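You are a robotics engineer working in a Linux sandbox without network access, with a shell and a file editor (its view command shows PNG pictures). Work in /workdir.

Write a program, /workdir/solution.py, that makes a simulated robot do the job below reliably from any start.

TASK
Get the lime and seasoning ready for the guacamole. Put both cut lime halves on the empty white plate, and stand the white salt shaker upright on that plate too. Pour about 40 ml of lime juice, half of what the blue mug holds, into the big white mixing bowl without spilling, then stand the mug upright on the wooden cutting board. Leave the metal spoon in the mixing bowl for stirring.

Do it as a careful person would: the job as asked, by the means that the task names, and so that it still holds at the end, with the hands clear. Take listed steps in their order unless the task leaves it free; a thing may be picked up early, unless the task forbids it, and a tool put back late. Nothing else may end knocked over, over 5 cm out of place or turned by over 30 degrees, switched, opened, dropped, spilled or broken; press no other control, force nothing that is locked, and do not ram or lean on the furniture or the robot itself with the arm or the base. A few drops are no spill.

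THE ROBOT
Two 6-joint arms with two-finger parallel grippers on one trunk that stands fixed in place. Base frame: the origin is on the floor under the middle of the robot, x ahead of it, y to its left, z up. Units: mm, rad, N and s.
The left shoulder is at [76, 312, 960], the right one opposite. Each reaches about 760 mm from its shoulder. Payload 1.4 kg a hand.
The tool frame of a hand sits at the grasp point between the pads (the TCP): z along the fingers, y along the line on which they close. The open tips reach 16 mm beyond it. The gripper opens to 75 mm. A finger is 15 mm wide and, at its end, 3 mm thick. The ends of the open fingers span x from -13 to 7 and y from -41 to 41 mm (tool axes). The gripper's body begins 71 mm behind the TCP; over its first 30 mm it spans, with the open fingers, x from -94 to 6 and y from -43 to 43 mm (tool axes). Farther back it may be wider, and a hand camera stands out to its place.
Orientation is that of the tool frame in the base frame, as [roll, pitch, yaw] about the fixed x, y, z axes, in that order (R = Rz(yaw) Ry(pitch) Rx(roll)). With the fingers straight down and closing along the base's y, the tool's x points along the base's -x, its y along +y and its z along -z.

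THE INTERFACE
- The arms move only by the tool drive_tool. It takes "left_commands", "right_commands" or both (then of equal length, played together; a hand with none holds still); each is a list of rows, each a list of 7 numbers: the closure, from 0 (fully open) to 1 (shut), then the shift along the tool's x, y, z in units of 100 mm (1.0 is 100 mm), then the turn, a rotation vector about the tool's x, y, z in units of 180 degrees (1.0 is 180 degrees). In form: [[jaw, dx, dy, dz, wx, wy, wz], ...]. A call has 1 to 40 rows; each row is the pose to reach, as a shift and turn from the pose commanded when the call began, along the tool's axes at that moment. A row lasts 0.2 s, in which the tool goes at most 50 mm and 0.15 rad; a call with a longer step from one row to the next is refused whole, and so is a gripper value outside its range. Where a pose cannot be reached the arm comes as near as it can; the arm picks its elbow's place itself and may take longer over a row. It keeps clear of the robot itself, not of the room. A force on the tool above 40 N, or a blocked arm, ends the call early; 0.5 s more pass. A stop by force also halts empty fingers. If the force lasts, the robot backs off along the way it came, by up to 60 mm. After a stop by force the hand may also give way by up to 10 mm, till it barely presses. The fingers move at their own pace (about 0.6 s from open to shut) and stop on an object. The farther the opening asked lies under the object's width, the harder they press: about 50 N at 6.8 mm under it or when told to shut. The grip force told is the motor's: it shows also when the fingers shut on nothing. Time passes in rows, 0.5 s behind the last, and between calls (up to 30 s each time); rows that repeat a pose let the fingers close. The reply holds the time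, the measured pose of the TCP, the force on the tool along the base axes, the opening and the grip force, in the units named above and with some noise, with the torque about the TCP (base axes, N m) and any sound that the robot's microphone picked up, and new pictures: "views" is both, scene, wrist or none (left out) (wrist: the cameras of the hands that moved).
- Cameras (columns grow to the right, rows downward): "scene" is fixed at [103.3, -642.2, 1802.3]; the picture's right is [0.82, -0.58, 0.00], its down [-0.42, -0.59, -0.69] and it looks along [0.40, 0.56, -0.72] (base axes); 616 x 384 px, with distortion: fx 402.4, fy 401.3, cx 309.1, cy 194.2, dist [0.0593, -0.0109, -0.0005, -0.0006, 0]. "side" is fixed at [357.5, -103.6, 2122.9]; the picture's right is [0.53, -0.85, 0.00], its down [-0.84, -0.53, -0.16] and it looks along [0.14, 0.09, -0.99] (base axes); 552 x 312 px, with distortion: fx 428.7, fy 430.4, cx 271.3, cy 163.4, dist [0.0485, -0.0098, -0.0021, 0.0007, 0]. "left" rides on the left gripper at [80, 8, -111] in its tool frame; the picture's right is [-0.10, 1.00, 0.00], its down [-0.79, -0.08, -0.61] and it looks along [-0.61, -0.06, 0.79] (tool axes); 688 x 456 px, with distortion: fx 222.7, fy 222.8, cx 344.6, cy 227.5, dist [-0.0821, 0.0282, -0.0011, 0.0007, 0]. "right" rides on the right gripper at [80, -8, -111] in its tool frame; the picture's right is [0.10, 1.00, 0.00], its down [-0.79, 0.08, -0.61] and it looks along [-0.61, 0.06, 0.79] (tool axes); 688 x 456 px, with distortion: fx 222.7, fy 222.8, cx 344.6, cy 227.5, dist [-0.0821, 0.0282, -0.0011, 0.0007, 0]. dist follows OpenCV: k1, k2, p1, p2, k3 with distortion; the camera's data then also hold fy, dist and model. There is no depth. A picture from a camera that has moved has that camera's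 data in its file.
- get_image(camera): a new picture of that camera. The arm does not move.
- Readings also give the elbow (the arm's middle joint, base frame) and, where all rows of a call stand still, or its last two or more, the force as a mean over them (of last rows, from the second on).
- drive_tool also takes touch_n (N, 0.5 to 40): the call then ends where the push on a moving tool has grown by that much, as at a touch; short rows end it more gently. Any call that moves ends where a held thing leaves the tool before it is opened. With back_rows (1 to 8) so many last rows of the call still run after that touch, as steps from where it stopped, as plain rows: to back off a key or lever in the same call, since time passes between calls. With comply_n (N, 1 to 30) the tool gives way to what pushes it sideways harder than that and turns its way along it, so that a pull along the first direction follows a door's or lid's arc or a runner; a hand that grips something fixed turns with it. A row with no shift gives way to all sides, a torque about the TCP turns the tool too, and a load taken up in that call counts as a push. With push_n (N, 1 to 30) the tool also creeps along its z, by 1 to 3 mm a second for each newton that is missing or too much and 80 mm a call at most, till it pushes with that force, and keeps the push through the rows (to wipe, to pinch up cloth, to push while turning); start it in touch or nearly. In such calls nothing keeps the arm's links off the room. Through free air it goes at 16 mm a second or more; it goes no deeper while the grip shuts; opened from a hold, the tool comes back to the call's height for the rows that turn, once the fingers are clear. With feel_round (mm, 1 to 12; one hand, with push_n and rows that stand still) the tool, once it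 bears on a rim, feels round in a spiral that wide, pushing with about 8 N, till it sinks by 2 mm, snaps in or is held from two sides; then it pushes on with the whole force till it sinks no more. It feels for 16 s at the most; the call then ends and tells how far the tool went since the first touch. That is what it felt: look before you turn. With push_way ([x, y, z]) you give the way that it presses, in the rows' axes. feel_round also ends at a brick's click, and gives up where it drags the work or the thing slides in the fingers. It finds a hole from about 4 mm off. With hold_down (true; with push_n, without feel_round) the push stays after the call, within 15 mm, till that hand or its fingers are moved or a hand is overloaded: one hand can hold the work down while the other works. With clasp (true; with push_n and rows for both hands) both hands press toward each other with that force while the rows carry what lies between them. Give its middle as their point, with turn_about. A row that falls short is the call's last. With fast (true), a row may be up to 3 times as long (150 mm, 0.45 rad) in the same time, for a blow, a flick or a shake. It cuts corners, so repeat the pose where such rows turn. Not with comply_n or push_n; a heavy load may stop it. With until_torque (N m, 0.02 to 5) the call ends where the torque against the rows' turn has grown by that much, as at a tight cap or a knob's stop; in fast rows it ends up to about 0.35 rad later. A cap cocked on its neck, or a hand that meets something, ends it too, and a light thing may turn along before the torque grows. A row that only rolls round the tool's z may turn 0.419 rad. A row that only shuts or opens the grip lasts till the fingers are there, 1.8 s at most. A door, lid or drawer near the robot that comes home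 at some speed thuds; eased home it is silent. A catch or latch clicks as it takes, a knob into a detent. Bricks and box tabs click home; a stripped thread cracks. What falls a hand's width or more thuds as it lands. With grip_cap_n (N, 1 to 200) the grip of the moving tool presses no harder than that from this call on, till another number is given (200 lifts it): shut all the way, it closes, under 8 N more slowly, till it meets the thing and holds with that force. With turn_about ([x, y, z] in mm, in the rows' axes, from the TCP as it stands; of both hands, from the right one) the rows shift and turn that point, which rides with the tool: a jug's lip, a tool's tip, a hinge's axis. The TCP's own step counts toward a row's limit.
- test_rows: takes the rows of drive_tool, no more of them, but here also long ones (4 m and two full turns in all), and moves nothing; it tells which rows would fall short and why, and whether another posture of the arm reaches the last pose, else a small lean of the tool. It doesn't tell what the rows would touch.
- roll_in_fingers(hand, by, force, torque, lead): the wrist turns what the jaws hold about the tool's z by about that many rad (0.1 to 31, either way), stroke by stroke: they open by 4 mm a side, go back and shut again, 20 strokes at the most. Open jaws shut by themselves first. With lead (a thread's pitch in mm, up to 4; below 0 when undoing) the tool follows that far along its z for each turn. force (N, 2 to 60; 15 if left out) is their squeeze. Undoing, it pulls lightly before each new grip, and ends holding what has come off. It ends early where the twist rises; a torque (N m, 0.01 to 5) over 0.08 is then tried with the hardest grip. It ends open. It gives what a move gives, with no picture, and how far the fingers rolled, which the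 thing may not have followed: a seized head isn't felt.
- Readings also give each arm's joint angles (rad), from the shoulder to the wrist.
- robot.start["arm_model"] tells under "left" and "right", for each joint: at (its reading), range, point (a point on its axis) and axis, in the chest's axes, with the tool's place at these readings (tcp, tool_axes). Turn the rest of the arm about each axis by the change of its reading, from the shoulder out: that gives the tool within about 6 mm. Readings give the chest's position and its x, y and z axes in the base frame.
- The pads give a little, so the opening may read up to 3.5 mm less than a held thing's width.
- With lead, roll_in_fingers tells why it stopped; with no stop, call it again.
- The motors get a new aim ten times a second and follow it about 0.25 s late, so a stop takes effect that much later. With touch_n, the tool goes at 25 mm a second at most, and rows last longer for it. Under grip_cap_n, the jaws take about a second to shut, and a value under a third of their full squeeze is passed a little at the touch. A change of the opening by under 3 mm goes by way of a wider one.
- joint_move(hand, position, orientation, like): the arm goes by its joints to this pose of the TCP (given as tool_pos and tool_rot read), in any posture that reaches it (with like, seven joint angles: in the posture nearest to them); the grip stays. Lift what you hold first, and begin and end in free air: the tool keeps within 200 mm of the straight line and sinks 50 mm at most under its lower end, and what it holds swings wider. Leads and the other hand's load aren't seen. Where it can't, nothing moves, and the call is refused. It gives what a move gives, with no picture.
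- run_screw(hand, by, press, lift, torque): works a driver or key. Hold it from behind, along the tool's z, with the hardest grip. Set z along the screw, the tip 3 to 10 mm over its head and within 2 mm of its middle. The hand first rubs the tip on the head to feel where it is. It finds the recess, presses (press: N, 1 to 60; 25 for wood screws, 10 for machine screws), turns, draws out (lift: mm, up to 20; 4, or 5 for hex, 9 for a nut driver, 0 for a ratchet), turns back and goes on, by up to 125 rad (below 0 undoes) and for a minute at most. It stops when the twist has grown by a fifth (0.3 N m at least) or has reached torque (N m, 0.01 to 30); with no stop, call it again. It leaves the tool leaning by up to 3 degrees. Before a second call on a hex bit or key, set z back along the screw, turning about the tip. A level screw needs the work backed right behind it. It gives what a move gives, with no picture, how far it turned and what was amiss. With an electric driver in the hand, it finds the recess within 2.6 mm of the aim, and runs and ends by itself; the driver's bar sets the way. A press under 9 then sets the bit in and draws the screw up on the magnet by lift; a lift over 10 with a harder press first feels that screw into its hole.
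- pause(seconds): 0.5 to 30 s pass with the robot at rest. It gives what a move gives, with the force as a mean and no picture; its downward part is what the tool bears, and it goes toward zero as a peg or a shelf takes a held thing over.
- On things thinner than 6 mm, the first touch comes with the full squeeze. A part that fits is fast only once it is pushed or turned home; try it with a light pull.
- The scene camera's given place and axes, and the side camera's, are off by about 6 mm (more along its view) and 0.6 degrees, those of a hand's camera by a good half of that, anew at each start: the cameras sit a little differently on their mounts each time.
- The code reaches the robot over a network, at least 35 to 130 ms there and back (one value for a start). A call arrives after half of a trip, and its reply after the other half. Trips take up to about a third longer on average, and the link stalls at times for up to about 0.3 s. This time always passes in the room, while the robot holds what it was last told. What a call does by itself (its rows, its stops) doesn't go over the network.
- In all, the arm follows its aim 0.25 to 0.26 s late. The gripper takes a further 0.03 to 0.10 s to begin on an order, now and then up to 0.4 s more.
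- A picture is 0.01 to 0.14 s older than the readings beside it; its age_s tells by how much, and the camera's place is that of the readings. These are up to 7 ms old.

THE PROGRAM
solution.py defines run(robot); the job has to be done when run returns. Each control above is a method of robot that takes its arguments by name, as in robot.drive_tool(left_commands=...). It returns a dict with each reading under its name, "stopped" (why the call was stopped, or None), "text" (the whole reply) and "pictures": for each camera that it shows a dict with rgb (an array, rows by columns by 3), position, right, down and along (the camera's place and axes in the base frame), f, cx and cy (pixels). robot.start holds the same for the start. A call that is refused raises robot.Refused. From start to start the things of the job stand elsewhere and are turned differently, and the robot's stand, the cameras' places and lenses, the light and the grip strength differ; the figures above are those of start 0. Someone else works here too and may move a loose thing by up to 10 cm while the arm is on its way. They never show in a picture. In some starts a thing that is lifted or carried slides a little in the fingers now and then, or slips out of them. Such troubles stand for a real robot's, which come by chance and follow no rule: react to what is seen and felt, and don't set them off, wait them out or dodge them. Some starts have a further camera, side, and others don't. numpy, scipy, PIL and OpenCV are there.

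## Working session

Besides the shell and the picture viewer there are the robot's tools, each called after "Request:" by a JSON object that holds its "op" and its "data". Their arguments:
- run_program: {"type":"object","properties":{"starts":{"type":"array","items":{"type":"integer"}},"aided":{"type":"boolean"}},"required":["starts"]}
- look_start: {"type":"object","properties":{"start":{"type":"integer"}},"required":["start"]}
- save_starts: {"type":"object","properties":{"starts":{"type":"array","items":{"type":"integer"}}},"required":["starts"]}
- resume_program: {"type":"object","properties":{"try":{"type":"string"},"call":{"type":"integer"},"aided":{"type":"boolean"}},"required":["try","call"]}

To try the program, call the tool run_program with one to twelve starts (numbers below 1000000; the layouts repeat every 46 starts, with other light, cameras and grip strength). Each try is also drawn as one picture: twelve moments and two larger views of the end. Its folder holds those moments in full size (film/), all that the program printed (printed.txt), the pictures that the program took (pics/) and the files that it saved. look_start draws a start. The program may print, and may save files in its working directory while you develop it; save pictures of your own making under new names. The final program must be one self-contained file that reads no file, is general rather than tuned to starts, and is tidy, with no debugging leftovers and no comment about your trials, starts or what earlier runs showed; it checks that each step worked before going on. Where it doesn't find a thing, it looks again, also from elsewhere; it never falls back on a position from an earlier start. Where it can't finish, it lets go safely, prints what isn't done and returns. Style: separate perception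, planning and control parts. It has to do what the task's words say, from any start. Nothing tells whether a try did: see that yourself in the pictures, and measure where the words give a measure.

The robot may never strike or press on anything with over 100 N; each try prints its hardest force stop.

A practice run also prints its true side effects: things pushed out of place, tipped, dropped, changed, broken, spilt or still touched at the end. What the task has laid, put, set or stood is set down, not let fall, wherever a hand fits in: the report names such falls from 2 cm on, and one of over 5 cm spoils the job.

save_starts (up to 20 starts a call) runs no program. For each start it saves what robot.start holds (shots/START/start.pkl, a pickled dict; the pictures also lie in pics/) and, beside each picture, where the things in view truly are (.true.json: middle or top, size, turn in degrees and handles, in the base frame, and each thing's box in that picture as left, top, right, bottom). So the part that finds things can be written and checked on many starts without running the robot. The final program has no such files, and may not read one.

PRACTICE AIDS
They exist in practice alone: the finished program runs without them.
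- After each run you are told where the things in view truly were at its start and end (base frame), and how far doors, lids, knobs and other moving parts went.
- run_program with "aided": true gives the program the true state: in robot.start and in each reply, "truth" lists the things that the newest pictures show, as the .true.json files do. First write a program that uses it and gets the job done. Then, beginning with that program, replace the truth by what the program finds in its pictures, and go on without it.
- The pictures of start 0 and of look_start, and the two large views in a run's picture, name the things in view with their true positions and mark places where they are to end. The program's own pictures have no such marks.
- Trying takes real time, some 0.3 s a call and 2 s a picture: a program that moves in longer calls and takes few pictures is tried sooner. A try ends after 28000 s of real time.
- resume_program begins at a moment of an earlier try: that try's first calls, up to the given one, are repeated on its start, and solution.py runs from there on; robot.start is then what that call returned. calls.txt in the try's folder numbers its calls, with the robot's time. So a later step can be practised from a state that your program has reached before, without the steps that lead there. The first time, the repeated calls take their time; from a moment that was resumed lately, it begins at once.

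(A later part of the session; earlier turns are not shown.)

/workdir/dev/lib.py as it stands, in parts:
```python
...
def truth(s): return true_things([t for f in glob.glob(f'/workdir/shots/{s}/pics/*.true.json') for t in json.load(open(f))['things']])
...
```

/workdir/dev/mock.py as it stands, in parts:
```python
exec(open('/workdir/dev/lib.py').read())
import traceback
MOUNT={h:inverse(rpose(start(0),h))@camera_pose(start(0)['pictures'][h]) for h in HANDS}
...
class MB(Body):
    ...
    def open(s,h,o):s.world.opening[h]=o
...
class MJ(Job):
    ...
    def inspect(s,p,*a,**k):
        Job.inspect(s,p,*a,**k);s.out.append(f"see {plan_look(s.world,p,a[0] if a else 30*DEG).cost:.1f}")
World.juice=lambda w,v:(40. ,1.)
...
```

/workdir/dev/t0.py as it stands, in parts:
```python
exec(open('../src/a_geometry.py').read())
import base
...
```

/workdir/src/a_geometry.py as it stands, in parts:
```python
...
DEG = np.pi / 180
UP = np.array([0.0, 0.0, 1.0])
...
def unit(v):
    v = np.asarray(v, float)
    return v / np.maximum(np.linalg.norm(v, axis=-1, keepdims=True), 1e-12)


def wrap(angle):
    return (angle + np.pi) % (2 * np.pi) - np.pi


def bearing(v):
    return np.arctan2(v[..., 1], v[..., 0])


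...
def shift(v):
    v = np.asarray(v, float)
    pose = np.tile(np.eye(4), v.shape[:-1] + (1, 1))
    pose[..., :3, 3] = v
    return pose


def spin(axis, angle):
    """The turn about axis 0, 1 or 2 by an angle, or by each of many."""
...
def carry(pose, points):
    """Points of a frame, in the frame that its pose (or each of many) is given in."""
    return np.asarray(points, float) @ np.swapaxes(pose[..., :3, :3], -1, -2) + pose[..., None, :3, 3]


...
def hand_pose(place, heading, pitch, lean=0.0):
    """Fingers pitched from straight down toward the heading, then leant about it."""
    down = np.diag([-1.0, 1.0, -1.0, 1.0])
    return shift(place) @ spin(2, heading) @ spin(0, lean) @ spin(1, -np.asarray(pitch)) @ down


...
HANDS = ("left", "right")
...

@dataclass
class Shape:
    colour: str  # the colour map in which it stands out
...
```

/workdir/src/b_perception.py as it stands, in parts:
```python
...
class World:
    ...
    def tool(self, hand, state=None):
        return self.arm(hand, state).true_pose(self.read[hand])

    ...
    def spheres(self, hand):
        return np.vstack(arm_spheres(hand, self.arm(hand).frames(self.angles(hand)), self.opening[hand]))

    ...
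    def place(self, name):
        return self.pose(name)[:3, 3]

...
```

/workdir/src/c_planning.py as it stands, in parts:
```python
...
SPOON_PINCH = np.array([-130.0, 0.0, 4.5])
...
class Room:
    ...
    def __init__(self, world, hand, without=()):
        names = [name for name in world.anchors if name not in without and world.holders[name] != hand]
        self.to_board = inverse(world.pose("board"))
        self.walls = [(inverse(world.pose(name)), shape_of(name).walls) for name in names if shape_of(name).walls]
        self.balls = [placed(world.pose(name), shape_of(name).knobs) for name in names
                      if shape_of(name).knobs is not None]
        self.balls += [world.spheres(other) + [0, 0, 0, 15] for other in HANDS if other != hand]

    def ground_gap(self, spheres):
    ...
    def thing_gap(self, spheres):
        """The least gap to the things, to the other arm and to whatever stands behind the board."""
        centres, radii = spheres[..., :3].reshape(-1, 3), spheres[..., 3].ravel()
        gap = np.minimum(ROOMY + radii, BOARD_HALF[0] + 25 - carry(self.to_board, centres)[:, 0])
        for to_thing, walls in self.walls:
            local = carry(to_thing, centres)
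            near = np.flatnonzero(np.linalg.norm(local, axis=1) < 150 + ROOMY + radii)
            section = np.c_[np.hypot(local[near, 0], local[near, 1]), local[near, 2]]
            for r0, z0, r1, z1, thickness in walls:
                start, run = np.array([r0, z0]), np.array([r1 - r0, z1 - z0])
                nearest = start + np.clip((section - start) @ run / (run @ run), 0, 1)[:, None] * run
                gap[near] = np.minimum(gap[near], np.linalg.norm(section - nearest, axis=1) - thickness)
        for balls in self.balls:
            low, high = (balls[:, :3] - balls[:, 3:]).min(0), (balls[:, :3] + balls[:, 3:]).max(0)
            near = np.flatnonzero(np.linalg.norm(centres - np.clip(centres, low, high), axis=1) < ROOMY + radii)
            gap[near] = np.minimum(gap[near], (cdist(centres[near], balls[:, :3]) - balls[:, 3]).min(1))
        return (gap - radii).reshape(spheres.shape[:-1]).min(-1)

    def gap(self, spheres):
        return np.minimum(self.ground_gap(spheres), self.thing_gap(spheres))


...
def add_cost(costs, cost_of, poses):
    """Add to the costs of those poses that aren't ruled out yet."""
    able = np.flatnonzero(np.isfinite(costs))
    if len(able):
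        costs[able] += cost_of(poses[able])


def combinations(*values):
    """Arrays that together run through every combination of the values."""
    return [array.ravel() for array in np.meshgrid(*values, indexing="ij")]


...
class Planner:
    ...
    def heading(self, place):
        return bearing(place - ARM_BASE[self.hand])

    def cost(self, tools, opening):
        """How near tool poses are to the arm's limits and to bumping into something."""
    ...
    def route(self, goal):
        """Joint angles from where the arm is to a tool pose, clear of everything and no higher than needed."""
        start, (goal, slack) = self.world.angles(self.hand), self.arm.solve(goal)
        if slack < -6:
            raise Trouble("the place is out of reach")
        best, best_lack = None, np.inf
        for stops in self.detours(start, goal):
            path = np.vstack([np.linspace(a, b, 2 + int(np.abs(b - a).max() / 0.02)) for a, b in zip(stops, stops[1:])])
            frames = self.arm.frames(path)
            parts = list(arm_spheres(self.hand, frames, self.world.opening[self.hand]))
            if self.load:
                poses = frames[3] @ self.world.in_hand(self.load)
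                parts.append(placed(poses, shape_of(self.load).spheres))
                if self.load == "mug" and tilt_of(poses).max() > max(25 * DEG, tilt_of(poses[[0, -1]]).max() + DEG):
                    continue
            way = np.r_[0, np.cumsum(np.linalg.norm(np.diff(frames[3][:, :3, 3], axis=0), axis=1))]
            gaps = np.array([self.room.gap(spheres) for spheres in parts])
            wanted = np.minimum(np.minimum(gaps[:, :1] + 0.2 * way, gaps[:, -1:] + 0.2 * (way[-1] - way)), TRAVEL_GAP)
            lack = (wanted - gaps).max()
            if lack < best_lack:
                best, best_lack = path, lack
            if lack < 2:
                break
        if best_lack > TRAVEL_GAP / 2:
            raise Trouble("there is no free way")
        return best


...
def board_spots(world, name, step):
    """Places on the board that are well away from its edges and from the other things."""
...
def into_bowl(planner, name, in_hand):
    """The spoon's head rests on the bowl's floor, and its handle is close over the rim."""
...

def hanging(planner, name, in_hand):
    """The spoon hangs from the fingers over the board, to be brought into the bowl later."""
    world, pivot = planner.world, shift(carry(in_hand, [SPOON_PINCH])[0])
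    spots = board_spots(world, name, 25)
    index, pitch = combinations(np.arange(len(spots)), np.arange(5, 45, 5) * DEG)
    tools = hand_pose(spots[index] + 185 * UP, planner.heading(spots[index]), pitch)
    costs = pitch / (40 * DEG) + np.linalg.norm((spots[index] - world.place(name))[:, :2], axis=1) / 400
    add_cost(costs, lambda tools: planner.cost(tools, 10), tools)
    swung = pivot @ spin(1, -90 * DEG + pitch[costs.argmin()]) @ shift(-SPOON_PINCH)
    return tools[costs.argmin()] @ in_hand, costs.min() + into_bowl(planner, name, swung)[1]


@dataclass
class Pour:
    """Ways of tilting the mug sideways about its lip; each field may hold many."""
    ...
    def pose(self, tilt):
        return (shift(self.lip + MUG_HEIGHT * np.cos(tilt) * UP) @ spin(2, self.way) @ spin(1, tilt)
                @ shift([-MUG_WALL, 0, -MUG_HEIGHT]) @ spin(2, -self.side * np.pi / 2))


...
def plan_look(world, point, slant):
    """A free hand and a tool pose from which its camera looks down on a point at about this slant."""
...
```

```bash
cd /workdir && cat > dev/ed.py <<'E'
def sub(f,a,b,n=1):
    f={'a':'src/a_geometry.py','b':'src/b_perception.py','c':'src/c_planning.py','d':'src/d_control.py','e':'src/e_job.py'}.get(f,f)
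    f=f if f.startswith('/') else '/workdir/'+f
    s=open(f).read();assert s.count(a)>=1,(f,a);open(f,'w').write(s.replace(a,b,n))
def between(f,a,z,b):
    f={'a':'src/a_geometry.py','b':'src/b_perception.py','c':'src/c_planning.py','d':'src/d_control.py','e':'src/e_job.py'}.get(f,f)
    f=f if f.startswith('/') else '/workdir/'+f
    s=open(f).read();i=s.index(a);j=s.index(z,i) if z else len(s);open(f,'w').write(s[:i]+b+s[j:])
E
cd dev && python - <<'E'
from ed import *
sub('c','''        self.balls += [world.spheres(other) + [0, 0, 0, 15] for other in HANDS if other != hand]
''','')
sub('c','''"""The least gap to the things, to the other arm and to whatever stands behind the board."""''','''"""The least gap to the things and to whatever stands behind the board."""''')
sub('c','''        best, best_lack = None, np.inf
''','''        room, best, best_lack = copy.copy(self.room), None, np.inf
        room.balls = room.balls + [self.world.spheres(other) + [0, 0, 0, 15] for other in HANDS if other != self.hand]
''')
sub('c','gaps = np.array([self.room.gap(spheres) for spheres in parts])','gaps = np.array([room.gap(spheres) for spheres in parts])')
between('c','def hanging(','@dataclass\nclass Pour','''def hanging(planner, name, in_hand):
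    """The spoon hangs from the fingers over the board, at an angle to them that suits the bowl."""
    world, pivot = planner.world, shift(carry(in_hand, [SPOON_PINCH])[0])
    spots, pitches = board_spots(world, name, 25), np.arange(10, 45, 6) * DEG
    swung = [pivot @ spin(1, pitch - np.pi / 2) @ shift(-SPOON_PINCH) for pitch in pitches]
    later = np.array([into_bowl(planner, name, held)[1] for held in swung]) + pitches / (30 * DEG)
    spot, pitch = combinations(np.arange(len(spots)), np.arange(len(pitches)))
    tools = hand_pose(spots[spot] + 178 * UP, planner.heading(spots[spot]), pitches[pitch])
    costs = later[pitch] + np.linalg.norm((spots[spot] - world.place(name))[:, :2], axis=1) / 400
    add_cost(costs, lambda tools: 0.5 * planner.cost(tools, 10), tools)
    return tools[costs.argmin()] @ in_hand, costs.min()


''')
sub('dev/mock.py','''s.out.append(f"see {plan_look(s.world,p,a[0] if a else 30*DEG).cost:.1f}")''','''m=plan_look(s.world,p,a[0] if a else 30*DEG);e=(m.tool@MOUNT[m.hand])[:3,3]-p;s.out.append(f"see {m.cost:.1f} {m.hand[0]} {np.arccos(unit(e)[2])/DEG:.0f}d {np.linalg.norm(e):.0f}")''')
E
cd ..; export OMP_NUM_THREADS=1 OPENBLAS_NUM_THREADS=1; (timeout 570 python dev/mock.py "range(0,23)" > dev/mock_a.txt & timeout 570 python dev/mock.py "range(23,46)" > dev/mock_b.txt; wait); cat dev/mock_a.txt dev/mock_b.txt | sed 's/@[^|]*//g; s/ h-\?[0-9]*//g'
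```

```text
0 11s fir 0.5 r p46 > r p46 | sec 1.3 r p46 > r p46 | sal 0.4 r p71 > r p71 | see 2.2 r 49d 150 | mug* 0.5 r p40 > r p40 | mug 0.3 l p68 > l p68 | see 2.2 r 49d 150 | see 1.3 l 49d 150 | spo 2.0 l p48 > l p83 s40
1 22s fir 0.5 r p46 > r p46 | sec 1.0 r p46 > r p46 | sal 0.5 r p71 > r p71 | see 2.4 l 49d 150 | !!the mug is out of reach | see 2.4 l 49d 150 | see 0.4 l 31d 150 | spo 1.8 l p32 > l p80 s44
2 20s fir 0.5 r p46 > r p46 | sec 1.3 r p46 > r p46 | sal 0.6 r p71 > r p71 | see 2.5 l 49d 180 | mug 0.8 l p62 > l p62 | see 2.2 r 49d 150 | see 0.8 l 43d 150 | spo 1.9 l p32 > l p80 s44
3 10s fir 0.5 r p46 > r p46 | sec 1.4 r p50 > r p50 | sal 1.0 r p76 > r p76 | see 2.4 r 49d 180 | mug 0.5 l p62 > l p62 | see 2.2 r 49d 150 | see 1.1 l 43d 220 | spo 1.9 l p48 > l p83 s40
4 25s fir* 0.6 l p46 > l p46 | fir 0.5 r p46 > r p46 | sec* 1.8 l p53 > l p53 | sec 1.3 r p50 > r p50 | !!the salt is out of reach | see 2.2 l 49d 150 | mug* 0.7 l p40 > l p40 | mug 0.5 l p62 > l p62 | see 4.2 l 61d 180 | see 1.5 l 49d 220 | spo 2.1 l p40 > l p86 s44
5 21s fir 0.5 r p46 > r p46 | sec 1.5 r p50 > r p50 | sal 0.3 r p65 > r p65 | see 3.2 r 55d 180 | mug 0.4 r p62 > r p62 | see 1.6 r 43d 150 | see 0.5 l 37d 150 | spo 1.8 l p32 > l p80 s44
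6 20s fir 0.5 r p46 > r p46 | sec 1.5 r p50 > r p50 | sal 0.2 r p58 > r p58 | see 3.1 r 55d 150 | mug 0.3 l p68 > l p68 | see 2.2 r 49d 150 | see 0.5 l 37d 150 | spo 1.8 l p40 > l p80 s44
7 17s fir 0.5 r p46 > r p46 | sec 1.4 r p50 > r p50 | sal 1.2 r p76 > r p76 | see 2.3 l 49d 150 | mug* 0.5 r p40 > r p40 | mug 0.4 r p62 > r p62 | see 1.6 r 43d 150 | see 0.8 l 43d 150 | spo 1.7 l p40 > l p83 s41
8 15s fir 0.5 r p46 > r p46 | sec 0.9 r p41 > r p41 | sal 1.3 r p76 > r p76 | see 3.1 r 49d 220 | mug 0.4 r p62 > r p62 | see 1.6 r 43d 150 | see 0.9 l 43d 150 | spo 1.9 l p48 > l p83 s40
9 25s fir 0.5 r p46 > r p46 | sec 1.0 r p46 > r p46 | sal 0.3 r p65 > r p65 | see 1.9 l 43d 150 | mug* 0.9 l p40 > l p40 | mug 0.6 r p62 > r p62 | see 2.0 r 43d 150 | see 1.4 l 49d 180 | spo 2.0 l p40 > l p80 s44
10 22s fir 0.5 r p46 > r p46 | sec 1.0 r p46 > r p46 | sal 0.4 r p71 > r p71 | see 3.1 l 55d 150 | mug 0.4 l p62 > l p62 | see 2.2 r 49d 150 | see 0.5 l 37d 150 | spo 1.8 l p32 > l p80 s44
11 9s fir 0.5 r p46 > r p46 | sec 1.7 r p50 > r p50 | !!the salt is out of reach | see 2.8 l 49d 180 | mug* 1.0 l p40 > l p40 | mug 0.9 r p68 > r p68 | see 3.1 r 55d 150 | see 2.1 l 55d 220 | !!the spoon is out of reach 
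12 17s fir 0.5 r p46 > r p46 | sec 1.0 r p46 > r p46 | sal 0.6 r p71 > r p71 | see 3.1 r 55d 150 | mug 0.6 l p62 > l p62 | see 2.2 r 49d 150 | see 1.7 l 49d 270 | spo 2.1 l p40 > l p80 s44
13 7s fir 0.5 r p46 > r p46 | sec 1.5 r p50 > r p50 | sal 0.3 r p65 > r p65 | see 3.3 l 55d 220 | mug 0.6 l p62 > l p62 | see 2.2 r 49d 150 | see 1.3 l 43d 220 | spo 2.0 l p48 > l p83 s40
14 9s fir 0.5 r p46 > r p46 | sec 0.9 r p41 > r p41 | sal 0.4 r p58 > r p58 | see 3.1 r 55d 150 | mug* 0.6 r p40 > r p40 | mug 0.5 l p62 > l p62 | see 2.2 r 49d 150 | see 1.6 l 49d 270 | !!the spoon is out of reach 
15 40s fir 0.6 r p46 > r p46 | sec* 0.8 l p41 > l p41 | sec 0.8 r p41 > r p41 | sal 1.7 r p76 > r p76 | see 1.0 l 37d 150 | mug* 0.5 l p40 > l p40 | mug 0.3 l p48 > l p48 | see 2.3 l 49d 150 | see 0.4 l 31d 150 | spo 1.5 l p32 > l p77 s41
16 20s fir 0.5 r p46 > r p46 | sec 1.4 r p50 > r p50 | sal 0.3 r p65 > r p65 | see 2.4 l 49d 180 | mug 0.5 r p62 > r p62 | see 1.6 r 43d 150 | see 1.5 l 49d 220 | spo 2.0 l p40 > l p80 s44
17 5s fir 0.5 r p46 > r p46 | sec 1.0 r p46 > r p46 | sal 0.3 r p58 > r p58 | see 3.2 r 55d 180 | mug 0.5 r p55 > r p55 | see 1.6 r 43d 150 | see 1.6 l 49d 270 | !!the spoon is out of reach 
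18 20s fir 0.6 l p50 > l p50 | sec* 1.0 l p35 > l p35 | sec 1.0 r p50 > r p50 | sal 0.3 l p65 > l p65 | see 0.8 l 31d 150 | mug* 0.6 l p40 > l p40 | mug 0.3 l p40 > l p40 | see 1.5 l 43d 150 | see 0.5 l 37d 150 | spo 1.8 l p40 > l p83 s40
19 11s fir 0.5 r p46 > r p46 | sec 1.0 r p46 > r p46 | sal 0.2 r p58 > r p58 | see 3.1 l 55d 150 | mug* 0.7 l p40 > l p40 | mug 0.5 r p55 > r p55 | see 1.6 r 43d 150 | see 0.9 l 43d 150 | spo 1.9 l p48 > l p83 s40
20 7s fir 0.6 r p46 > r p46 | sec 1.7 r p50 > r p50 | sal 0.4 r p71 > r p71 | see 3.3 r 55d 220 | mug* 0.6 l p55 > l p55 | mug 0.4 r p68 > r p68 | see 2.5 r 49d 180 | see 2.0 l 49d 330 | !!the spoon is out of reach 
21 20s fir 0.5 r p46 > r p46 | sec 1.5 r p50 > r p50 | sal 1.7 r p76 > r p76 | see 2.4 l 49d 180 | mug 0.5 r p55 > r p55 | see 1.6 r 43d 150 | see 0.6 l 37d 150 | spo 1.8 l p32 > l p80 s44
22 24s fir 0.6 l p50 > l p50 | sec* 0.8 l p41 > l p41 | sec 0.8 r p46 > r p46 | sal 0.4 l p71 > l p71 | see 1.0 l 37d 150 | mug 0.4 l p40 > l p40 | see 1.5 l 43d 150 | see 1.5 l 49d 220 | spo 2.1 l p40 > l p80 s44
23 33s fir 0.5 r p46 > r p46 | sec 0.9 r p41 > r p41 | sal 0.2 r p58 > r p58 | see 1.5 l 43d 150 | mug 0.4 l p40 > l p40 | see 2.2 r 49d 150 | see 0.4 l 31d 150 | spo 1.7 l p40 > l p80 s44
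24 30s fir 0.5 r p46 > r p46 | sec 1.1 r p46 > r p46 | sal 1.3 r p76 > r p76 | see 1.5 l 43d 150 | mug* 0.5 l p40 > l p40 | mug 0.3 l p62 > l p62 | see 2.2 r 49d 150 | see 1.4 l 49d 150 | spo 2.0 l p40 > l p80 s44
25 13s fir 0.5 r p46 > r p46 | sec 1.0 r p46 > r p46 | sal 0.5 r p71 > r p71 | see 2.3 r 49d 150 | !!the mug is out of reach | see 2.3 r 49d 150 | see 0.8 l 43d 150 | spo 1.8 l p40 > l p83 s40
26 14s fir 0.5 l p46 > l p46 | sec 1.1 l p46 > l p46 | sal 0.3 l p50 > l p50 | see 0.8 l 31d 150 | mug 0.8 l p40 > l p40 | see 1.5 l 43d 150 | see 0.9 l 43d 150 | spo 2.3 l p40 > l p80 s39
27 31s fir 0.6 l p50 > l p50 | sec* 0.7 l p46 > l p46 | sec 0.7 r p41 > r p41 | sal 0.4 l p71 > l p71 | see 1.4 l 37d 150 | mug* 0.4 l p40 > l p40 | mug 0.3 l p48 > l p48 | see 2.9 l 49d 180 | see 1.3 l 49d 150 | spo 2.0 l p32 > l p80 s44
28 17s fir 0.5 r p46 > r p46 | sec 1.2 r p46 > r p46 | sal 0.7 r p71 > r p71 | see 2.3 r 49d 150 | mug* 0.5 r p40 > r p40 | mug 0.4 r p62 > r p62 | see 1.6 r 43d 150 | see 0.8 l 37d 180 | spo 1.6 l p40 > l p83 s41
29 7s fir 0.5 r p46 > r p46 | sec 1.1 r p46 > r p46 | sal 0.6 r p71 > r p71 | see 3.1 r 55d 150 | mug 0.5 r p55 > r p55 | see 1.6 r 43d 150 | see 1.3 l 49d 150 | spo 3.2 l p48 > l p83 s40
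30 11s fir 0.5 r p46 > r p46 | sec 0.8 r p41 > r p41 | sal 1.0 r p76 > r p76 | see 2.2 l 49d 150 | mug* 0.7 l p40 > l p40 | mug 0.5 r p55 > r p55 | see 1.6 r 43d 150 | see 1.0 l 43d 220 | spo 1.9 l p48 > l p83 s40
31 23s fir 0.5 r p46 > r p46 | sec 1.4 r p50 > r p50 | sal 0.2 r p58 > r p58 | see 2.2 l 49d 150 | mug 0.6 l p62 > l p62 | see 2.2 r 49d 150 | see 0.8 l 43d 150 | spo 1.9 l p40 > l p80 s44
32 8s fir 0.5 r p46 > r p46 | sec 2.1 r p53 > r p53 | sal 0.3 r p58 > r p58 | see 3.6 l 55d 270 | mug* 0.7 r p62 > r p62 | mug 0.5 l p68 > l p68 | see 3.1 r 55d 150 | see 1.7 l 49d 270 | !!the spoon is out of reach 
33 19s fir 0.5 r p46 > r p46 | sec 1.1 r p46 > r p46 | sal* 3.0 r p80 > r p80 | sal 0.2 r p58 > r p58 | see 3.1 r 55d 150 | mug* 0.5 r p40 > r p40 | mug 0.4 r p62 > r p62 | see 1.6 r 43d 150 | see 0.6 l 37d 150 | spo 1.7 l p40 > l p83 s41
34 22s fir 0.5 r p46 > r p46 | sec 1.4 r p50 > r p50 | sal 0.3 r p65 > r p65 | see 2.2 l 49d 150 | mug 0.4 l p55 > l p55 | see 2.2 r 49d 150 | see 1.4 l 49d 180 | spo 2.0 l p40 > l p80 s44
35 22s fir 1.1 r p53 > r p53 | sec* 1.1 l p46 > l p46 | sec 1.1 r p46 > r p46 | sal 0.5 l p71 > l p71 | see 2.2 l 49d 150 | mug 0.3 l p55 > l p55 | see 2.9 l 49d 180 | see 0.4 l 31d 150 | spo 1.9 l p40 > l p80 s43
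36 28s fir 0.5 l p46 > l p46 | sec* 0.7 l p41 > l p41 | sec 0.7 r p41 > r p41 | sal 0.5 l p71 > l p71 | see 1.0 l 37d 150 | mug 0.3 l p48 > l p48 | see 1.5 l 43d 150 | see 1.5 l 49d 220 | spo 2.1 l p40 > l p80 s44
37 25s fir 0.5 r p46 > r p46 | sec 1.6 r p50 > r p50 | sal 1.1 r p76 > r p76 | see 1.8 l 43d 150 | mug 0.3 l p55 > l p55 | see 3.2 r 55d 180 | see 1.4 l 49d 180 | spo 2.0 l p40 > l p80 s44
38 12s fir 0.5 r p46 > r p46 | sec 1.5 r p50 > r p50 | sal 2.2 r p76 > r p76 | see 3.1 l 55d 150 | mug 0.3 r p62 > r p62 | see 1.6 r 43d 150 | see 0.9 l 43d 150 | spo 1.9 l p48 > l p83 s40
39 22s fir 0.5 r p46 > r p46 | sec* 1.8 r p53 > r p53 | sec 0.9 r p41 > r p41 | sal 0.2 r p50 > r p50 | see 2.2 l 49d 150 | mug 0.4 r p68 > r p68 | see 2.2 r 49d 150 | see 1.1 l 43d 220 | spo 1.9 l p40 > l p80 s44
40 31s fir 0.6 r p46 > r p46 | sec 0.8 r p41 > r p41 | sal 0.3 r p58 > r p58 | see 0.7 l 31d 150 | mug 0.8 l p40 > l p40 | see 1.6 r 43d 150 | see 0.6 l 37d 180 | spo 1.8 l p32 > l p80 s44
41 22s fir 0.5 r p46 > r p46 | sec 1.0 r p46 > r p46 | sal 0.3 r p65 > r p65 | see 2.2 l 49d 150 | mug* 0.5 l p40 > l p40 | mug 0.4 r p68 > r p68 | see 2.2 r 49d 150 | see 0.6 l 37d 150 | spo 1.8 l p40 > l p80 s44
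42 21s fir 0.5 r p46 > r p46 | sec 1.4 r p50 > r p50 | sal 0.7 r p71 > r p71 | see 2.2 l 49d 150 | mug* 0.7 l p40 > l p40 | mug 0.5 l p68 > l p68 | see 2.2 r 49d 150 | see 0.9 l 43d 150 | spo 1.9 l p40 > l p80 s44
43 21s fir 0.6 r p46 > r p46 | sec 1.2 r p50 > r p50 | sal 0.9 l p71 > l p71 | see 0.9 l 31d 150 | mug* 0.5 l p40 > l p40 | mug 0.3 l p48 > l p48 | see 2.3 l 49d 150 | see 0.8 l 43d 150 | spo 1.9 l p48 > l p83 s40
44 5s fir 0.5 r p46 > r p46 | sec 1.4 r p50 > r p50 | sal 0.3 r p65 > r p65 | see 2.2 l 49d 150 | mug 0.6 r p62 > r p62 | see 2.0 r 43d 150 | see 1.4 l 49d 150 | !!the spoon is out of reach 
45 5s fir 0.5 r p46 > r p46 | sec 1.0 r p46 > r p46 | sal 0.4 r p71 > r p71 | see 3.1 l 55d 150 | mug 0.3 l p62 > l p62 | see 2.2 r 49d 150 | see 1.5 l 49d 220 | !!the spoon is out of reach 
```

```bash
cd /workdir && cat > dev/q1.py <<'E'
exec(open('/workdir/dev/mock.py').read().split("if __name__")[0])
for n,k in [(1,'mug'),(25,'mug'),(4,'salt'),(11,'salt'),(33,'salt'),(38,'salt')]+[(n,'spoon') for n in (11,14,17,20,29,32,44,45)]:
    w=MJ(n).world;p=w.pose(k);c=carry(p,[SPOON_PINCH])[0] if k=='spoon' else p[:3,3]
    print(n,k,c,f"yaw {bearing(p[:3,0])/DEG:.0f}",[f"{h[0]} r{np.linalg.norm((c-ARM_BASE[h])[:2]):.0f} rel {wrap(bearing(p[:3,0])-bearing(c-ARM_BASE[h]))/DEG:.0f}" for h in HANDS],'bowl',w.place('bowl')[:2],[int(np.linalg.norm((w.place('bowl')-ARM_BASE[h])[:2])) for h in HANDS])
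print([ (n,int(wrap(bearing(truth(n)['spoon'][:3,0])-bearing(carry(truth(n)['spoon'],[SPOON_PINCH])[0]-ARM_BASE['left']))/DEG)) for n in range(46)])
E
export OMP_NUM_THREADS=1 OPENBLAS_NUM_THREADS=1; python dev/q1.py
```

```text
1 mug [500.1  39.  935. ] yaw 6 ['l r512 rel 37', 'r r556 rel -32'] bowl [710.  90.] [683, 758]
25 mug [506.  -54.3 935. ] yaw -2 ['l r570 rel 36', 'r r509 rel -31'] bowl [710. -10.] [720, 711]
4 salt [771.  16. 935.] yaw 0 ['l r766 rel 22', 'r r778 rel -24'] bowl [760. 240.] [702, 884]
11 salt [ 803. -161.  935.] yaw 0 ['l r874 rel 32', 'r r756 rel -11'] bowl [760.  40.] [746, 778]
33 salt [ 798. -174.  935.] yaw 0 ['l r877 rel 33', 'r r749 rel -10'] bowl [710. -10.] [720, 711]
38 salt [ 782. -159.  935.] yaw 0 ['l r856 rel 32', 'r r736 rel -11'] bowl [710. -10.] [720, 711]
11 spoon [762.9 243.5 939.5] yaw -177 ['l r705 rel -172', 'r r889 rel 145'] bowl [760.  40.] [746, 778]
14 spoon [727.5 202.2 939.5] yaw -173 ['l r675 rel -165', 'r r835 rel 150'] bowl [710. -10.] [720, 711]
17 spoon [726.6 183.  939.5] yaw -174 ['l r677 rel -164', 'r r823 rel 150'] bowl [710. -10.] [720, 711]
20 spoon [725.5 128.9 939.5] yaw -168 ['l r687 rel -154', 'r r792 rel 159'] bowl [760. -60.] [787, 740]
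29 spoon [684.5 155.  939.5] yaw 159 ['l r641 rel 172', 'r r773 rel 123'] bowl [710. -10.] [720, 711]
32 spoon [736.5 198.1 939.5] yaw 168 ['l r684 rel 177', 'r r840 rel 132'] bowl [760.  40.] [746, 778]
44 spoon [700.  219.2 939.5] yaw -179 ['l r645 rel -172', 'r r824 rel 142'] bowl [710.  40.] [700, 733]
45 spoon [720.2 219.5 939.5] yaw -171 ['l r665 rel -164', 'r r840 rel 151'] bowl [710.  40.] [700, 733]
[(0, -171), (1, -59), (2, 18), (3, -168), (4, -26), (5, -39), (6, 5), (7, 174), (8, 171), (9, 18), (10, 14), (11, -172), (12, 17), (13, -158), (14, -164), (15, 162), (16, 15), (17, -164), (18, -116), (19, -155), (20, -153), (21, 16), (22, -28), (23, -1), (24, -16), (25, -150), (26, 135), (27, -19), (28, -162), (29, 172), (30, -155), (31, 0), (32, 176), (33, -152), (34, 4), (35, -74), (36, -28), (37, 9), (38, -167), (39, 0), (40, -29), (41, -3), (42, 6), (43, 179), (44, -171), (45, -164)]
```

```bash
cd /workdir && ls . src dev && wc -l src/*.py && cat src/a_geometry.py
```

```text
.:
dev
pics
runs
shots
solution.py
src
start0

dev:
base.py
build.sh
c1.py
cam.py
col.py
e1.py
e2.py
ed.py
f1.py
fr.py
hook.py
j1.py
k0.py
k1.py
lib.py
m.png
m3.png
mask_left.npy
mask_right.npy
mh.py
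mk1.py
mk2.py
mock.py
mock_a.txt
mock_b.txt
mont.py
o1.py
q1.py
s1.py
s2.py
s3.pkl
s3.py
s4.pkl
s4.py
s5.py
sp1.py
summ.py
summ2.py
t0.py
t1.py
t2.py
t3.py
v1.py
v2.py
v3.py
v4.py
vis.py
x1.py
x2.py

src:
a_geometry.py
b_perception.py
c_planning.py
d_control.py
e_job.py
  344 src/a_geometry.py
  543 src/b_perception.py
  398 src/c_planning.py
  135 src/d_control.py
  236 src/e_job.py
 1656 total
"""Lime halves and salt onto the plate, half the mug's juice and the spoon into the bowl.

Parts: geometry, perception, planning, control, the job. Units are mm, rad and N.
Poses are 4 x 4 matrices in the base frame. A thing's frame sits in the middle of its foot.
"""
import copy
import itertools
from dataclasses import dataclass

import cv2
import numpy as np
from scipy.spatial import ConvexHull
from scipy.spatial.distance import cdist
from scipy.spatial.transform import Rotation

# ======================================================================================
# GEOMETRY: poses, the arms' kinematics and the shapes of the hand and of the things
# ======================================================================================

DEG = np.pi / 180
UP = np.array([0.0, 0.0, 1.0])


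class Trouble(Exception):
    """A step didn't work; the message says what was seen."""


class Moved(Trouble):
    """A thing is no longer where the plan had it."""


def unit(v):
    v = np.asarray(v, float)
    return v / np.maximum(np.linalg.norm(v, axis=-1, keepdims=True), 1e-12)


def wrap(angle):
    return (angle + np.pi) % (2 * np.pi) - np.pi


def bearing(v):
    return np.arctan2(v[..., 1], v[..., 0])


def level(angle):
    """The level unit vector with this bearing."""
    angle = np.asarray(angle, float)
    return np.stack([np.cos(angle), np.sin(angle), 0 * angle], -1)


def shift(v):
    v = np.asarray(v, float)
    pose = np.tile(np.eye(4), v.shape[:-1] + (1, 1))
    pose[..., :3, 3] = v
    return pose


def spin(axis, angle):
    """The turn about axis 0, 1 or 2 by an angle, or by each of many."""
    angle = np.asarray(angle, float)
    i, j = (axis + 1) % 3, (axis + 2) % 3
    pose = np.tile(np.eye(4), angle.shape + (1, 1))
    pose[..., i, i] = pose[..., j, j] = np.cos(angle)
    pose[..., j, i] = np.sin(angle)
    pose[..., i, j] = -np.sin(angle)
    return pose


def nudged(pose, twist):
    """The pose shifted by twist[:3] and turned about its own origin by twist[3:]."""
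    out = pose.copy()
    out[..., :3, :3] = cv2.Rodrigues(np.array(twist[3:], float))[0] @ pose[..., :3, :3]
    out[..., :3, 3] += twist[:3]
    return out


def twist_between(a, b):
    """The twist that nudges pose a into pose b."""
    turn = Rotation.from_matrix(b[:3, :3] @ a[:3, :3].T).as_rotvec()
    return np.r_[b[:3, 3] - a[:3, 3], turn]


def inverse(pose):
    return np.linalg.inv(pose)


def carry(pose, points):
    """Points of a frame, in the frame that its pose (or each of many) is given in."""
    return np.asarray(points, float) @ np.swapaxes(pose[..., :3, :3], -1, -2) + pose[..., None, :3, 3]


def tilt_of(pose):
    return np.arccos(np.clip(pose[..., 2, 2], -1, 1))


def hand_pose(place, heading, pitch, lean=0.0):
    """Fingers pitched from straight down toward the heading, then leant about it."""
    down = np.diag([-1.0, 1.0, -1.0, 1.0])
    return shift(place) @ spin(2, heading) @ spin(0, lean) @ spin(1, -np.asarray(pitch)) @ down


# ---- the arms ------------------------------------------------------------------------

HANDS = ("left", "right")
MIRROR = {"left": -1.0, "right": 1.0}
ARM_BASE = {"left": np.array([60.0, 300.0, 960.0]), "right": np.array([60.0, -300.0, 960.0])}
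SHOULDER, UPPER_ARM, WRIST = 20.0, 264.0, 74.0
FOREARM = np.array([245.0, 0.0, 60.0])
FLANGE_TO_TOOL = np.array([[0, 0, 1, 166.3], [0, 1, 0, 0], [-1, 0, 0, -44.0], [0, 0, 0, 1]])
JOINT_LOW = np.array([-2.583, -1.536, 0.035, -1.536, 0.035, -2.059])
JOINT_HIGH = np.array([3.019, 2.059, 3.054, 1.536, 3.107, 2.059])
FULL_OPENING = 75.0


def arm_frames(hand, q):
    """Frames of upper arm, forearm, wrist and tool at the joint angles q[..., 6]."""
    q, side = np.asarray(q, float), MIRROR[hand]
    upper = shift(ARM_BASE[hand]) @ spin(2, side * q[..., 0]) @ shift([SHOULDER, 0, 0]) @ spin(1, q[..., 1])
    fore = upper @ shift([0, 0, UPPER_ARM]) @ spin(1, q[..., 2] - np.pi / 2)
    wrist = fore @ shift(FOREARM) @ spin(1, q[..., 3])
    flange = wrist @ shift([WRIST, 0, 0]) @ spin(2, side * (np.pi / 2 - q[..., 4])) @ spin(0, side * q[..., 5])
    return upper, fore, wrist, flange @ FLANGE_TO_TOOL


def arm_angles(hand, tool):
    """Joint angles for a tool pose (or many), and the mm of reach that are left over."""
    side = MIRROR[hand]
    flange = tool @ inverse(FLANGE_TO_TOOL)
    centre, along, top = flange[..., :3, 3] - ARM_BASE[hand], flange[..., :3, 0], flange[..., :3, 2]
    heading = bearing(centre)
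    ahead, across = level(heading), level(heading + np.pi / 2)
    rise = np.arctan2(along[..., 2], np.sum(along * ahead, -1))
    out = np.sum(centre * ahead, -1) - SHOULDER - WRIST * np.cos(rise)
    high = centre[..., 2] - WRIST * np.sin(rise)
    span, fore, crook = np.hypot(out, high), np.linalg.norm(FOREARM), np.arctan2(FOREARM[2], FOREARM[0])
    bend = np.arccos(np.clip((span**2 - UPPER_ARM**2 - fore**2) / (2 * UPPER_ARM * fore), -1, 1))
    lift = np.arctan2(high, out) + np.arctan2(fore * np.sin(bend), UPPER_ARM + fore * np.cos(bend))
    axis = UP * np.cos(rise)[..., None] - ahead * np.sin(rise)[..., None]
    swing = np.arcsin(np.clip(np.sum(along * across, -1), -1, 1))
    roll = np.arctan2(np.sum(top * np.cross(along, axis), -1), np.sum(top * axis, -1))
    q = [side * heading, np.pi / 2 - lift, bend + crook, lift - bend - crook - rise,
         np.pi / 2 - side * swing, side * roll]
    return np.stack(q, -1), UPPER_ARM + fore - span


class Arm:
    """An arm as it truly stands: with its joints' offsets, its base's error and some play."""

    def __init__(self, hand, errors, play):
        self.hand, self.offsets, self.play = hand, errors[:6], play
        self.base = nudged(shift(ARM_BASE[hand]), errors[6:]) @ shift(-ARM_BASE[hand])

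    def true_angles(self, read_pose):
        return arm_angles(self.hand, read_pose)[0] + self.offsets

    def true_pose(self, read_pose):
        return self.frames(self.true_angles(read_pose))[3]

    def read_pose(self, angles):
        return arm_frames(self.hand, angles - self.offsets)[3]

    def frames(self, angles):
        *links, tool = (self.base @ frame for frame in arm_frames(self.hand, angles))
        return (*links, nudged(tool, self.play))

    def solve(self, tool):
        """The true angles for tool poses, and the least slack (mm or degrees) to the arm's limits."""
        angles, reach = arm_angles(self.hand, inverse(self.base) @ nudged(tool, -self.play))
        return angles, np.minimum(reach, self.slack(angles))

    def slack(self, angles):
        low, high = JOINT_LOW + np.maximum(self.offsets, 0), JOINT_HIGH + np.minimum(self.offsets, 0)
        return np.minimum(angles - low, high - angles).min(-1) / DEG


def beads(start, end, radius, gap=None):
    """Spheres (x, y, z, radius) along a line."""
    count = int(np.ceil(np.linalg.norm(np.subtract(end, start)) / (gap or radius))) + 1
    return np.c_[np.linspace(start, end, count), np.full(count, radius)]


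def ring(radius, height, bead, count):
    return np.c_[radius * level(np.arange(count) * 2 * np.pi / count) + height * UP, np.full(count, bead)]


LINK_SPHERES = (
    beads((0, 0, 40), (0, 0, UPPER_ARM), 45.0, 56),
    beads((0, 0, 50), FOREARM, 42.0, 50),
    np.array([[40, 0, 0, 42], [WRIST, 0, 0, 38], [WRIST, 0, 50, 38], [35, 0, 50, 36.0]]),
)


def hand_spheres(hand, opening):
    """The hand as spheres in the tool frame: those of body and camera, and those of the fingers."""
    y = -8 * MIRROR[hand]
    body = [beads((-44, 0, -166), (-44, 0, -110), 33.0), beads((72, y, -125), (-15, 0, -145), 6.0, 14),
            np.array([[87.0, y, -120.0, 17.0]])]
    body += [beads((x, -32, -84), (x, 32, -84), 18.0, 22) for x in (-8, -44, -80)]
    fingers = [beads((4.3, 1.6, 14.4), (-2.5, 1.6, 14.4), 1.7, 4), beads((3.5, 2.5, 7), (2, 4.3, -13), 3.2, 7),
               beads((-9, 2.5, 5), (-32, 6, -30), 4.5, 11), beads((-1, 8, -27), (-5, 14, -58), 9.0, 16),
               beads((-45, 9, -48), (-80, 11, -66), 11.0, 20)]
    fingers = np.vstack(fingers) + [0, opening / 2, 0, 0]
    return np.vstack(body), np.vstack([fingers, fingers * [1, -1, 1, 1]])


def placed(pose, spheres):
    """Spheres of a frame, carried to its pose (or each of many)."""
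    centres = carry(pose, spheres[:, :3])
    return np.concatenate([centres, np.broadcast_to(spheres[:, 3:], centres.shape[:-1] + (1,))], -1)


def arm_spheres(hand, frames, opening):
    """An arm at these frames as spheres: those of links, body and camera, and those of the fingers."""
    body, fingers = hand_spheres(hand, opening)
    parts = [placed(frame, spheres) for frame, spheres in zip(frames, LINK_SPHERES + (body,))]
    return np.concatenate(parts, -2), placed(frames[3], fingers)


class Solid:
    """A convex body that tells its outline as seen from an eye."""

    def __init__(self, points):
        hull = ConvexHull(points)
        face, k = np.nonzero(hull.neighbors > np.arange(len(hull.neighbors))[:, None])
        self.planes = hull.equations
        self.edge_faces = np.c_[face, hull.neighbors[face, k]]
        self.edges = hull.points[np.c_[hull.simplices[face, (k + 1) % 3], hull.simplices[face, (k + 2) % 3]]]
        self.middle = hull.points[hull.vertices].mean(0)
        self.corners = hull.points[hull.vertices]

    def outline(self, eye, gap):
        """Outline points in their order, gap rad apart as seen, and their outward normals."""
        front = self.planes[:, :3] @ eye + self.planes[:, 3] > 0
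        edges = self.edges[front[self.edge_faces[:, 0]] != front[self.edge_faces[:, 1]]]
        if not len(edges):
            return np.zeros((0, 3)), np.zeros((0, 3))
        cuts = np.ceil(np.linalg.norm(edges[:, 1] - edges[:, 0], axis=1) / 2).astype(int)
        edge = np.repeat(np.arange(len(edges)), cuts)
        step = (edges[edge, 1] - edges[edge, 0]) / cuts[edge, None]
        points = edges[edge, 0] + step * (np.arange(len(edge)) - (np.cumsum(cuts) - cuts)[edge] + 0.5)[:, None]
        rays = points - eye
        normals = np.cross(rays, step)
        seen_length = np.linalg.norm(normals, axis=1) / np.sum(rays**2, 1)
        normals = unit(normals * np.sign(np.sum((points - self.middle) * normals, 1))[:, None])
        sight = unit(self.middle - eye)
        across = unit(np.cross(sight, [0.3, 0.5, 0.8]))
        order = np.argsort(np.arctan2(rays @ across, rays @ np.cross(sight, across)))
        way = np.cumsum(seen_length[order])
        keep = order[np.unique(np.searchsorted(way, np.arange(min(gap, way[-1]) / 2, way[-1], gap)))]
        return points[keep], normals[keep]


def lathe(profile):
    return Solid(np.vstack([ring(radius, height, 0, 40)[:, :3] for radius, height in profile]))


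def block(*spans):
    return Solid(np.array(list(itertools.product(*spans)), float))


FINGER = np.array([(6, 0, 16), (6, 3, 16), (-4, 0, 16), (-4, 3, 16), (-50, 0, -48), (-50, 20, -48),
                   (6, 0, -71), (6, 28, -57), (-90, 0, -71), (-90, 22, -71)], float)
FINGER_SOLIDS = {side: Solid(FINGER * [1, side, 1]) for side in (-1, 1)}
PALM_SOLIDS = (block((-94, 8), (-50, 50), (-101, -63)), block((-78, -10), (-32, 32), (-200, -101)))
FINGER_EDGES = (((6, 3.1, 16), (6, 8.6, -13)), ((6, 8.6, -13), (6, 25, -52)), ((-3.6, 0, 16), (-36.6, 0, -30)))

# ---- the things ----------------------------------------------------------------------

COUNTER_TOP, BOARD_THICKNESS, PLATE_FLOOR = 915.0, 20.0, 6.0
BOARD_TOP = COUNTER_TOP + BOARD_THICKNESS
BOARD_HALF = np.array([188.5, 257.5])
MUG_HEIGHT, MUG_WALL, MUG_FLOOR = 95.0, 37.0, 5.0
BOWL_HEIGHT, BOWL_RADIUS, BOWL_FLOOR = 96.0, 109.0, 6.0


@dataclass
class Shape:
    colour: str  # the colour map in which it stands out
    solids: tuple  # its convex parts, for outlines; the first one is the easiest to find
    walls: tuple = ()  # (r0, z0, r1, z1, half thickness), turned about its z, for clearance
    knobs: np.ndarray = None  # spheres for the parts that aren't round
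    spheres: np.ndarray = None  # all of it as spheres, for carrying
    round: bool = True  # whether it looks the same from all sides
    weight: float = 0.0
    centre: tuple = (0, 0, 0)  # of its weight


def slab(side_view, half_width):
    """A flat part, given by (x, z) points, that is as wide as given at each of them."""
    halves = np.broadcast_to(half_width, len(side_view))
    return Solid(np.array([(x, s * w, z) for (x, z), w in zip(side_view, halves) for s in (-1, 1)], float))


HANDLE_LINE = [(42, 78), (52, 82), (63, 78), (70, 68), (72.5, 55), (70, 43), (62, 31), (52, 22), (42, 18)]
HANDLE_RIDGE = [(34, 80), (44, 84), (53, 86), (64, 82), (72, 73), (77, 58), (75, 44), (67, 30), (55, 19), (34, 12)]
MUG_HANDLE = np.array([(x, 0, z, 6.5) for x, z in HANDLE_LINE])
MUG_EAR = slab(HANDLE_LINE + HANDLE_RIDGE, [7] * len(HANDLE_LINE) + [2] * len(HANDLE_RIDGE))
SPOON_END = -157.0
SPOON_HEAD = Solid(np.vstack([ring(1, 0, 0, 24)[:, :3] * [rx, ry, 0] + z * UP
                              for rx, ry, z in ((8, 5, 0), (22, 14, 5), (31, 19.5, 12))]))
SPOON_STEM = slab([(SPOON_END, 0.5), (SPOON_END, 3), (-145, 1.5), (-145, 4), (-120, 4), (-120, 6.5),
                   (-45, 14), (-45, 17)], [2.5, 2.5, 5.5, 5.5, 5.7, 5.7, 2.7, 2.7])
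SPOON_SPHERES = np.vstack([beads((-154, 0, 3), (-45, 0, 15), 3.0, 8), [(-35, 0, 13, 3), (0, 0, 8, 8)],
                           beads((-18, 9, 10), (20, 9, 10), 6.0, 10), beads((-18, -9, 10), (20, -9, 10), 6.0, 10),
                           [(25, 0, 10, 5)]])
SHAPES = {
    "board": Shape("wood", (block(BOARD_HALF[0] * np.array([-1, 1]), BOARD_HALF[1] * np.array([-1, 1]),
                                  (0, BOARD_THICKNESS)),), round=False),
    "bowl": Shape("white", (lathe([(55, 0), (74, 4.5), (83.6, 19.3), (95, 38), (100.5, 48.4), (104.6, 63.8),
                                   (109.1, 95.5), (107.9, 96.5)]),),
                  walls=((0, 3, 68, 3, 3), (68, 4, 92, 38, 4), (92, 38, 102, 64, 4), (102, 64, 107, 93, 3))),
    "plate": Shape("white", (lathe([(52.5, 0), (99.2, 19.5), (97.4, 21.1)]),),
                   walls=((62, 4.5, 98, 18, 3),)),
    "mug": Shape("blue", (lathe([(34.6, 0), (37.5, 3.3), (39.2, 93.9), (38, 95.8)]), MUG_EAR),
                 walls=((0, 3, 35, 3, 3), (35.5, 3, 37, 93, 2.2)), knobs=MUG_HANDLE, round=False,
                 spheres=np.vstack([ring(32, 6, 6, 16), ring(27, 35, 12, 10), ring(27, 62, 12, 10),
                                    ring(34, 90, 5, 18), MUG_HANDLE]), weight=3.1, centre=(2, 0, 40)),
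    "salt": Shape("white", (lathe([(16, 0), (19.9, 2.1), (20.2, 84.3), (15.2, 90), (10, 90.4)]),),
                  walls=((0, 20, 0, 71, 20), (16, 4, 16, 86, 4)),
                  spheres=np.vstack([beads((0, 0, 20), (0, 0, 71), 20.0), ring(16, 4, 4, 8)]),
                  weight=1.2, centre=(0, 0, 45)),
    "lime": Shape("green", (lathe([(7.4, 0), (15.9, 5.6), (21.3, 12.1), (23.5, 22.2), (24.5, 27.6)]),),
                  walls=((0, 14, 10, 14, 13), (0, 24, 22, 24, 3.5)),
                  spheres=np.vstack([[(0, 0, 14, 14)], ring(18, 20, 7, 10)]), weight=0.3, centre=(0, 0, 17)),
    "spoon": Shape("metal", (SPOON_HEAD, SPOON_STEM), knobs=SPOON_SPHERES, spheres=SPOON_SPHERES, round=False,
                   weight=0.3, centre=(-50, 0, 10)),
}
FOOTPRINT = {"bowl": 75.0, "mug": 39.0, "salt": 20.0, "lime": 24.0, "spoon": 15.0}
LIMES = ("first lime", "second lime")
THINGS = ("board", "bowl", "mug", "plate", *LIMES, "salt", "spoon")


def within_mug(points):
    """Whether points, given in the mug's frame, are in its hollow."""
    height = points[..., 2]
    return (np.hypot(points[..., 0], points[..., 1]) < 34 + height / 63) & (height > MUG_FLOOR) & (height < MUG_HEIGHT)


def kind_of(name):
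    return name.split()[-1]


def shape_of(name):
    return SHAPES[kind_of(name)]
```

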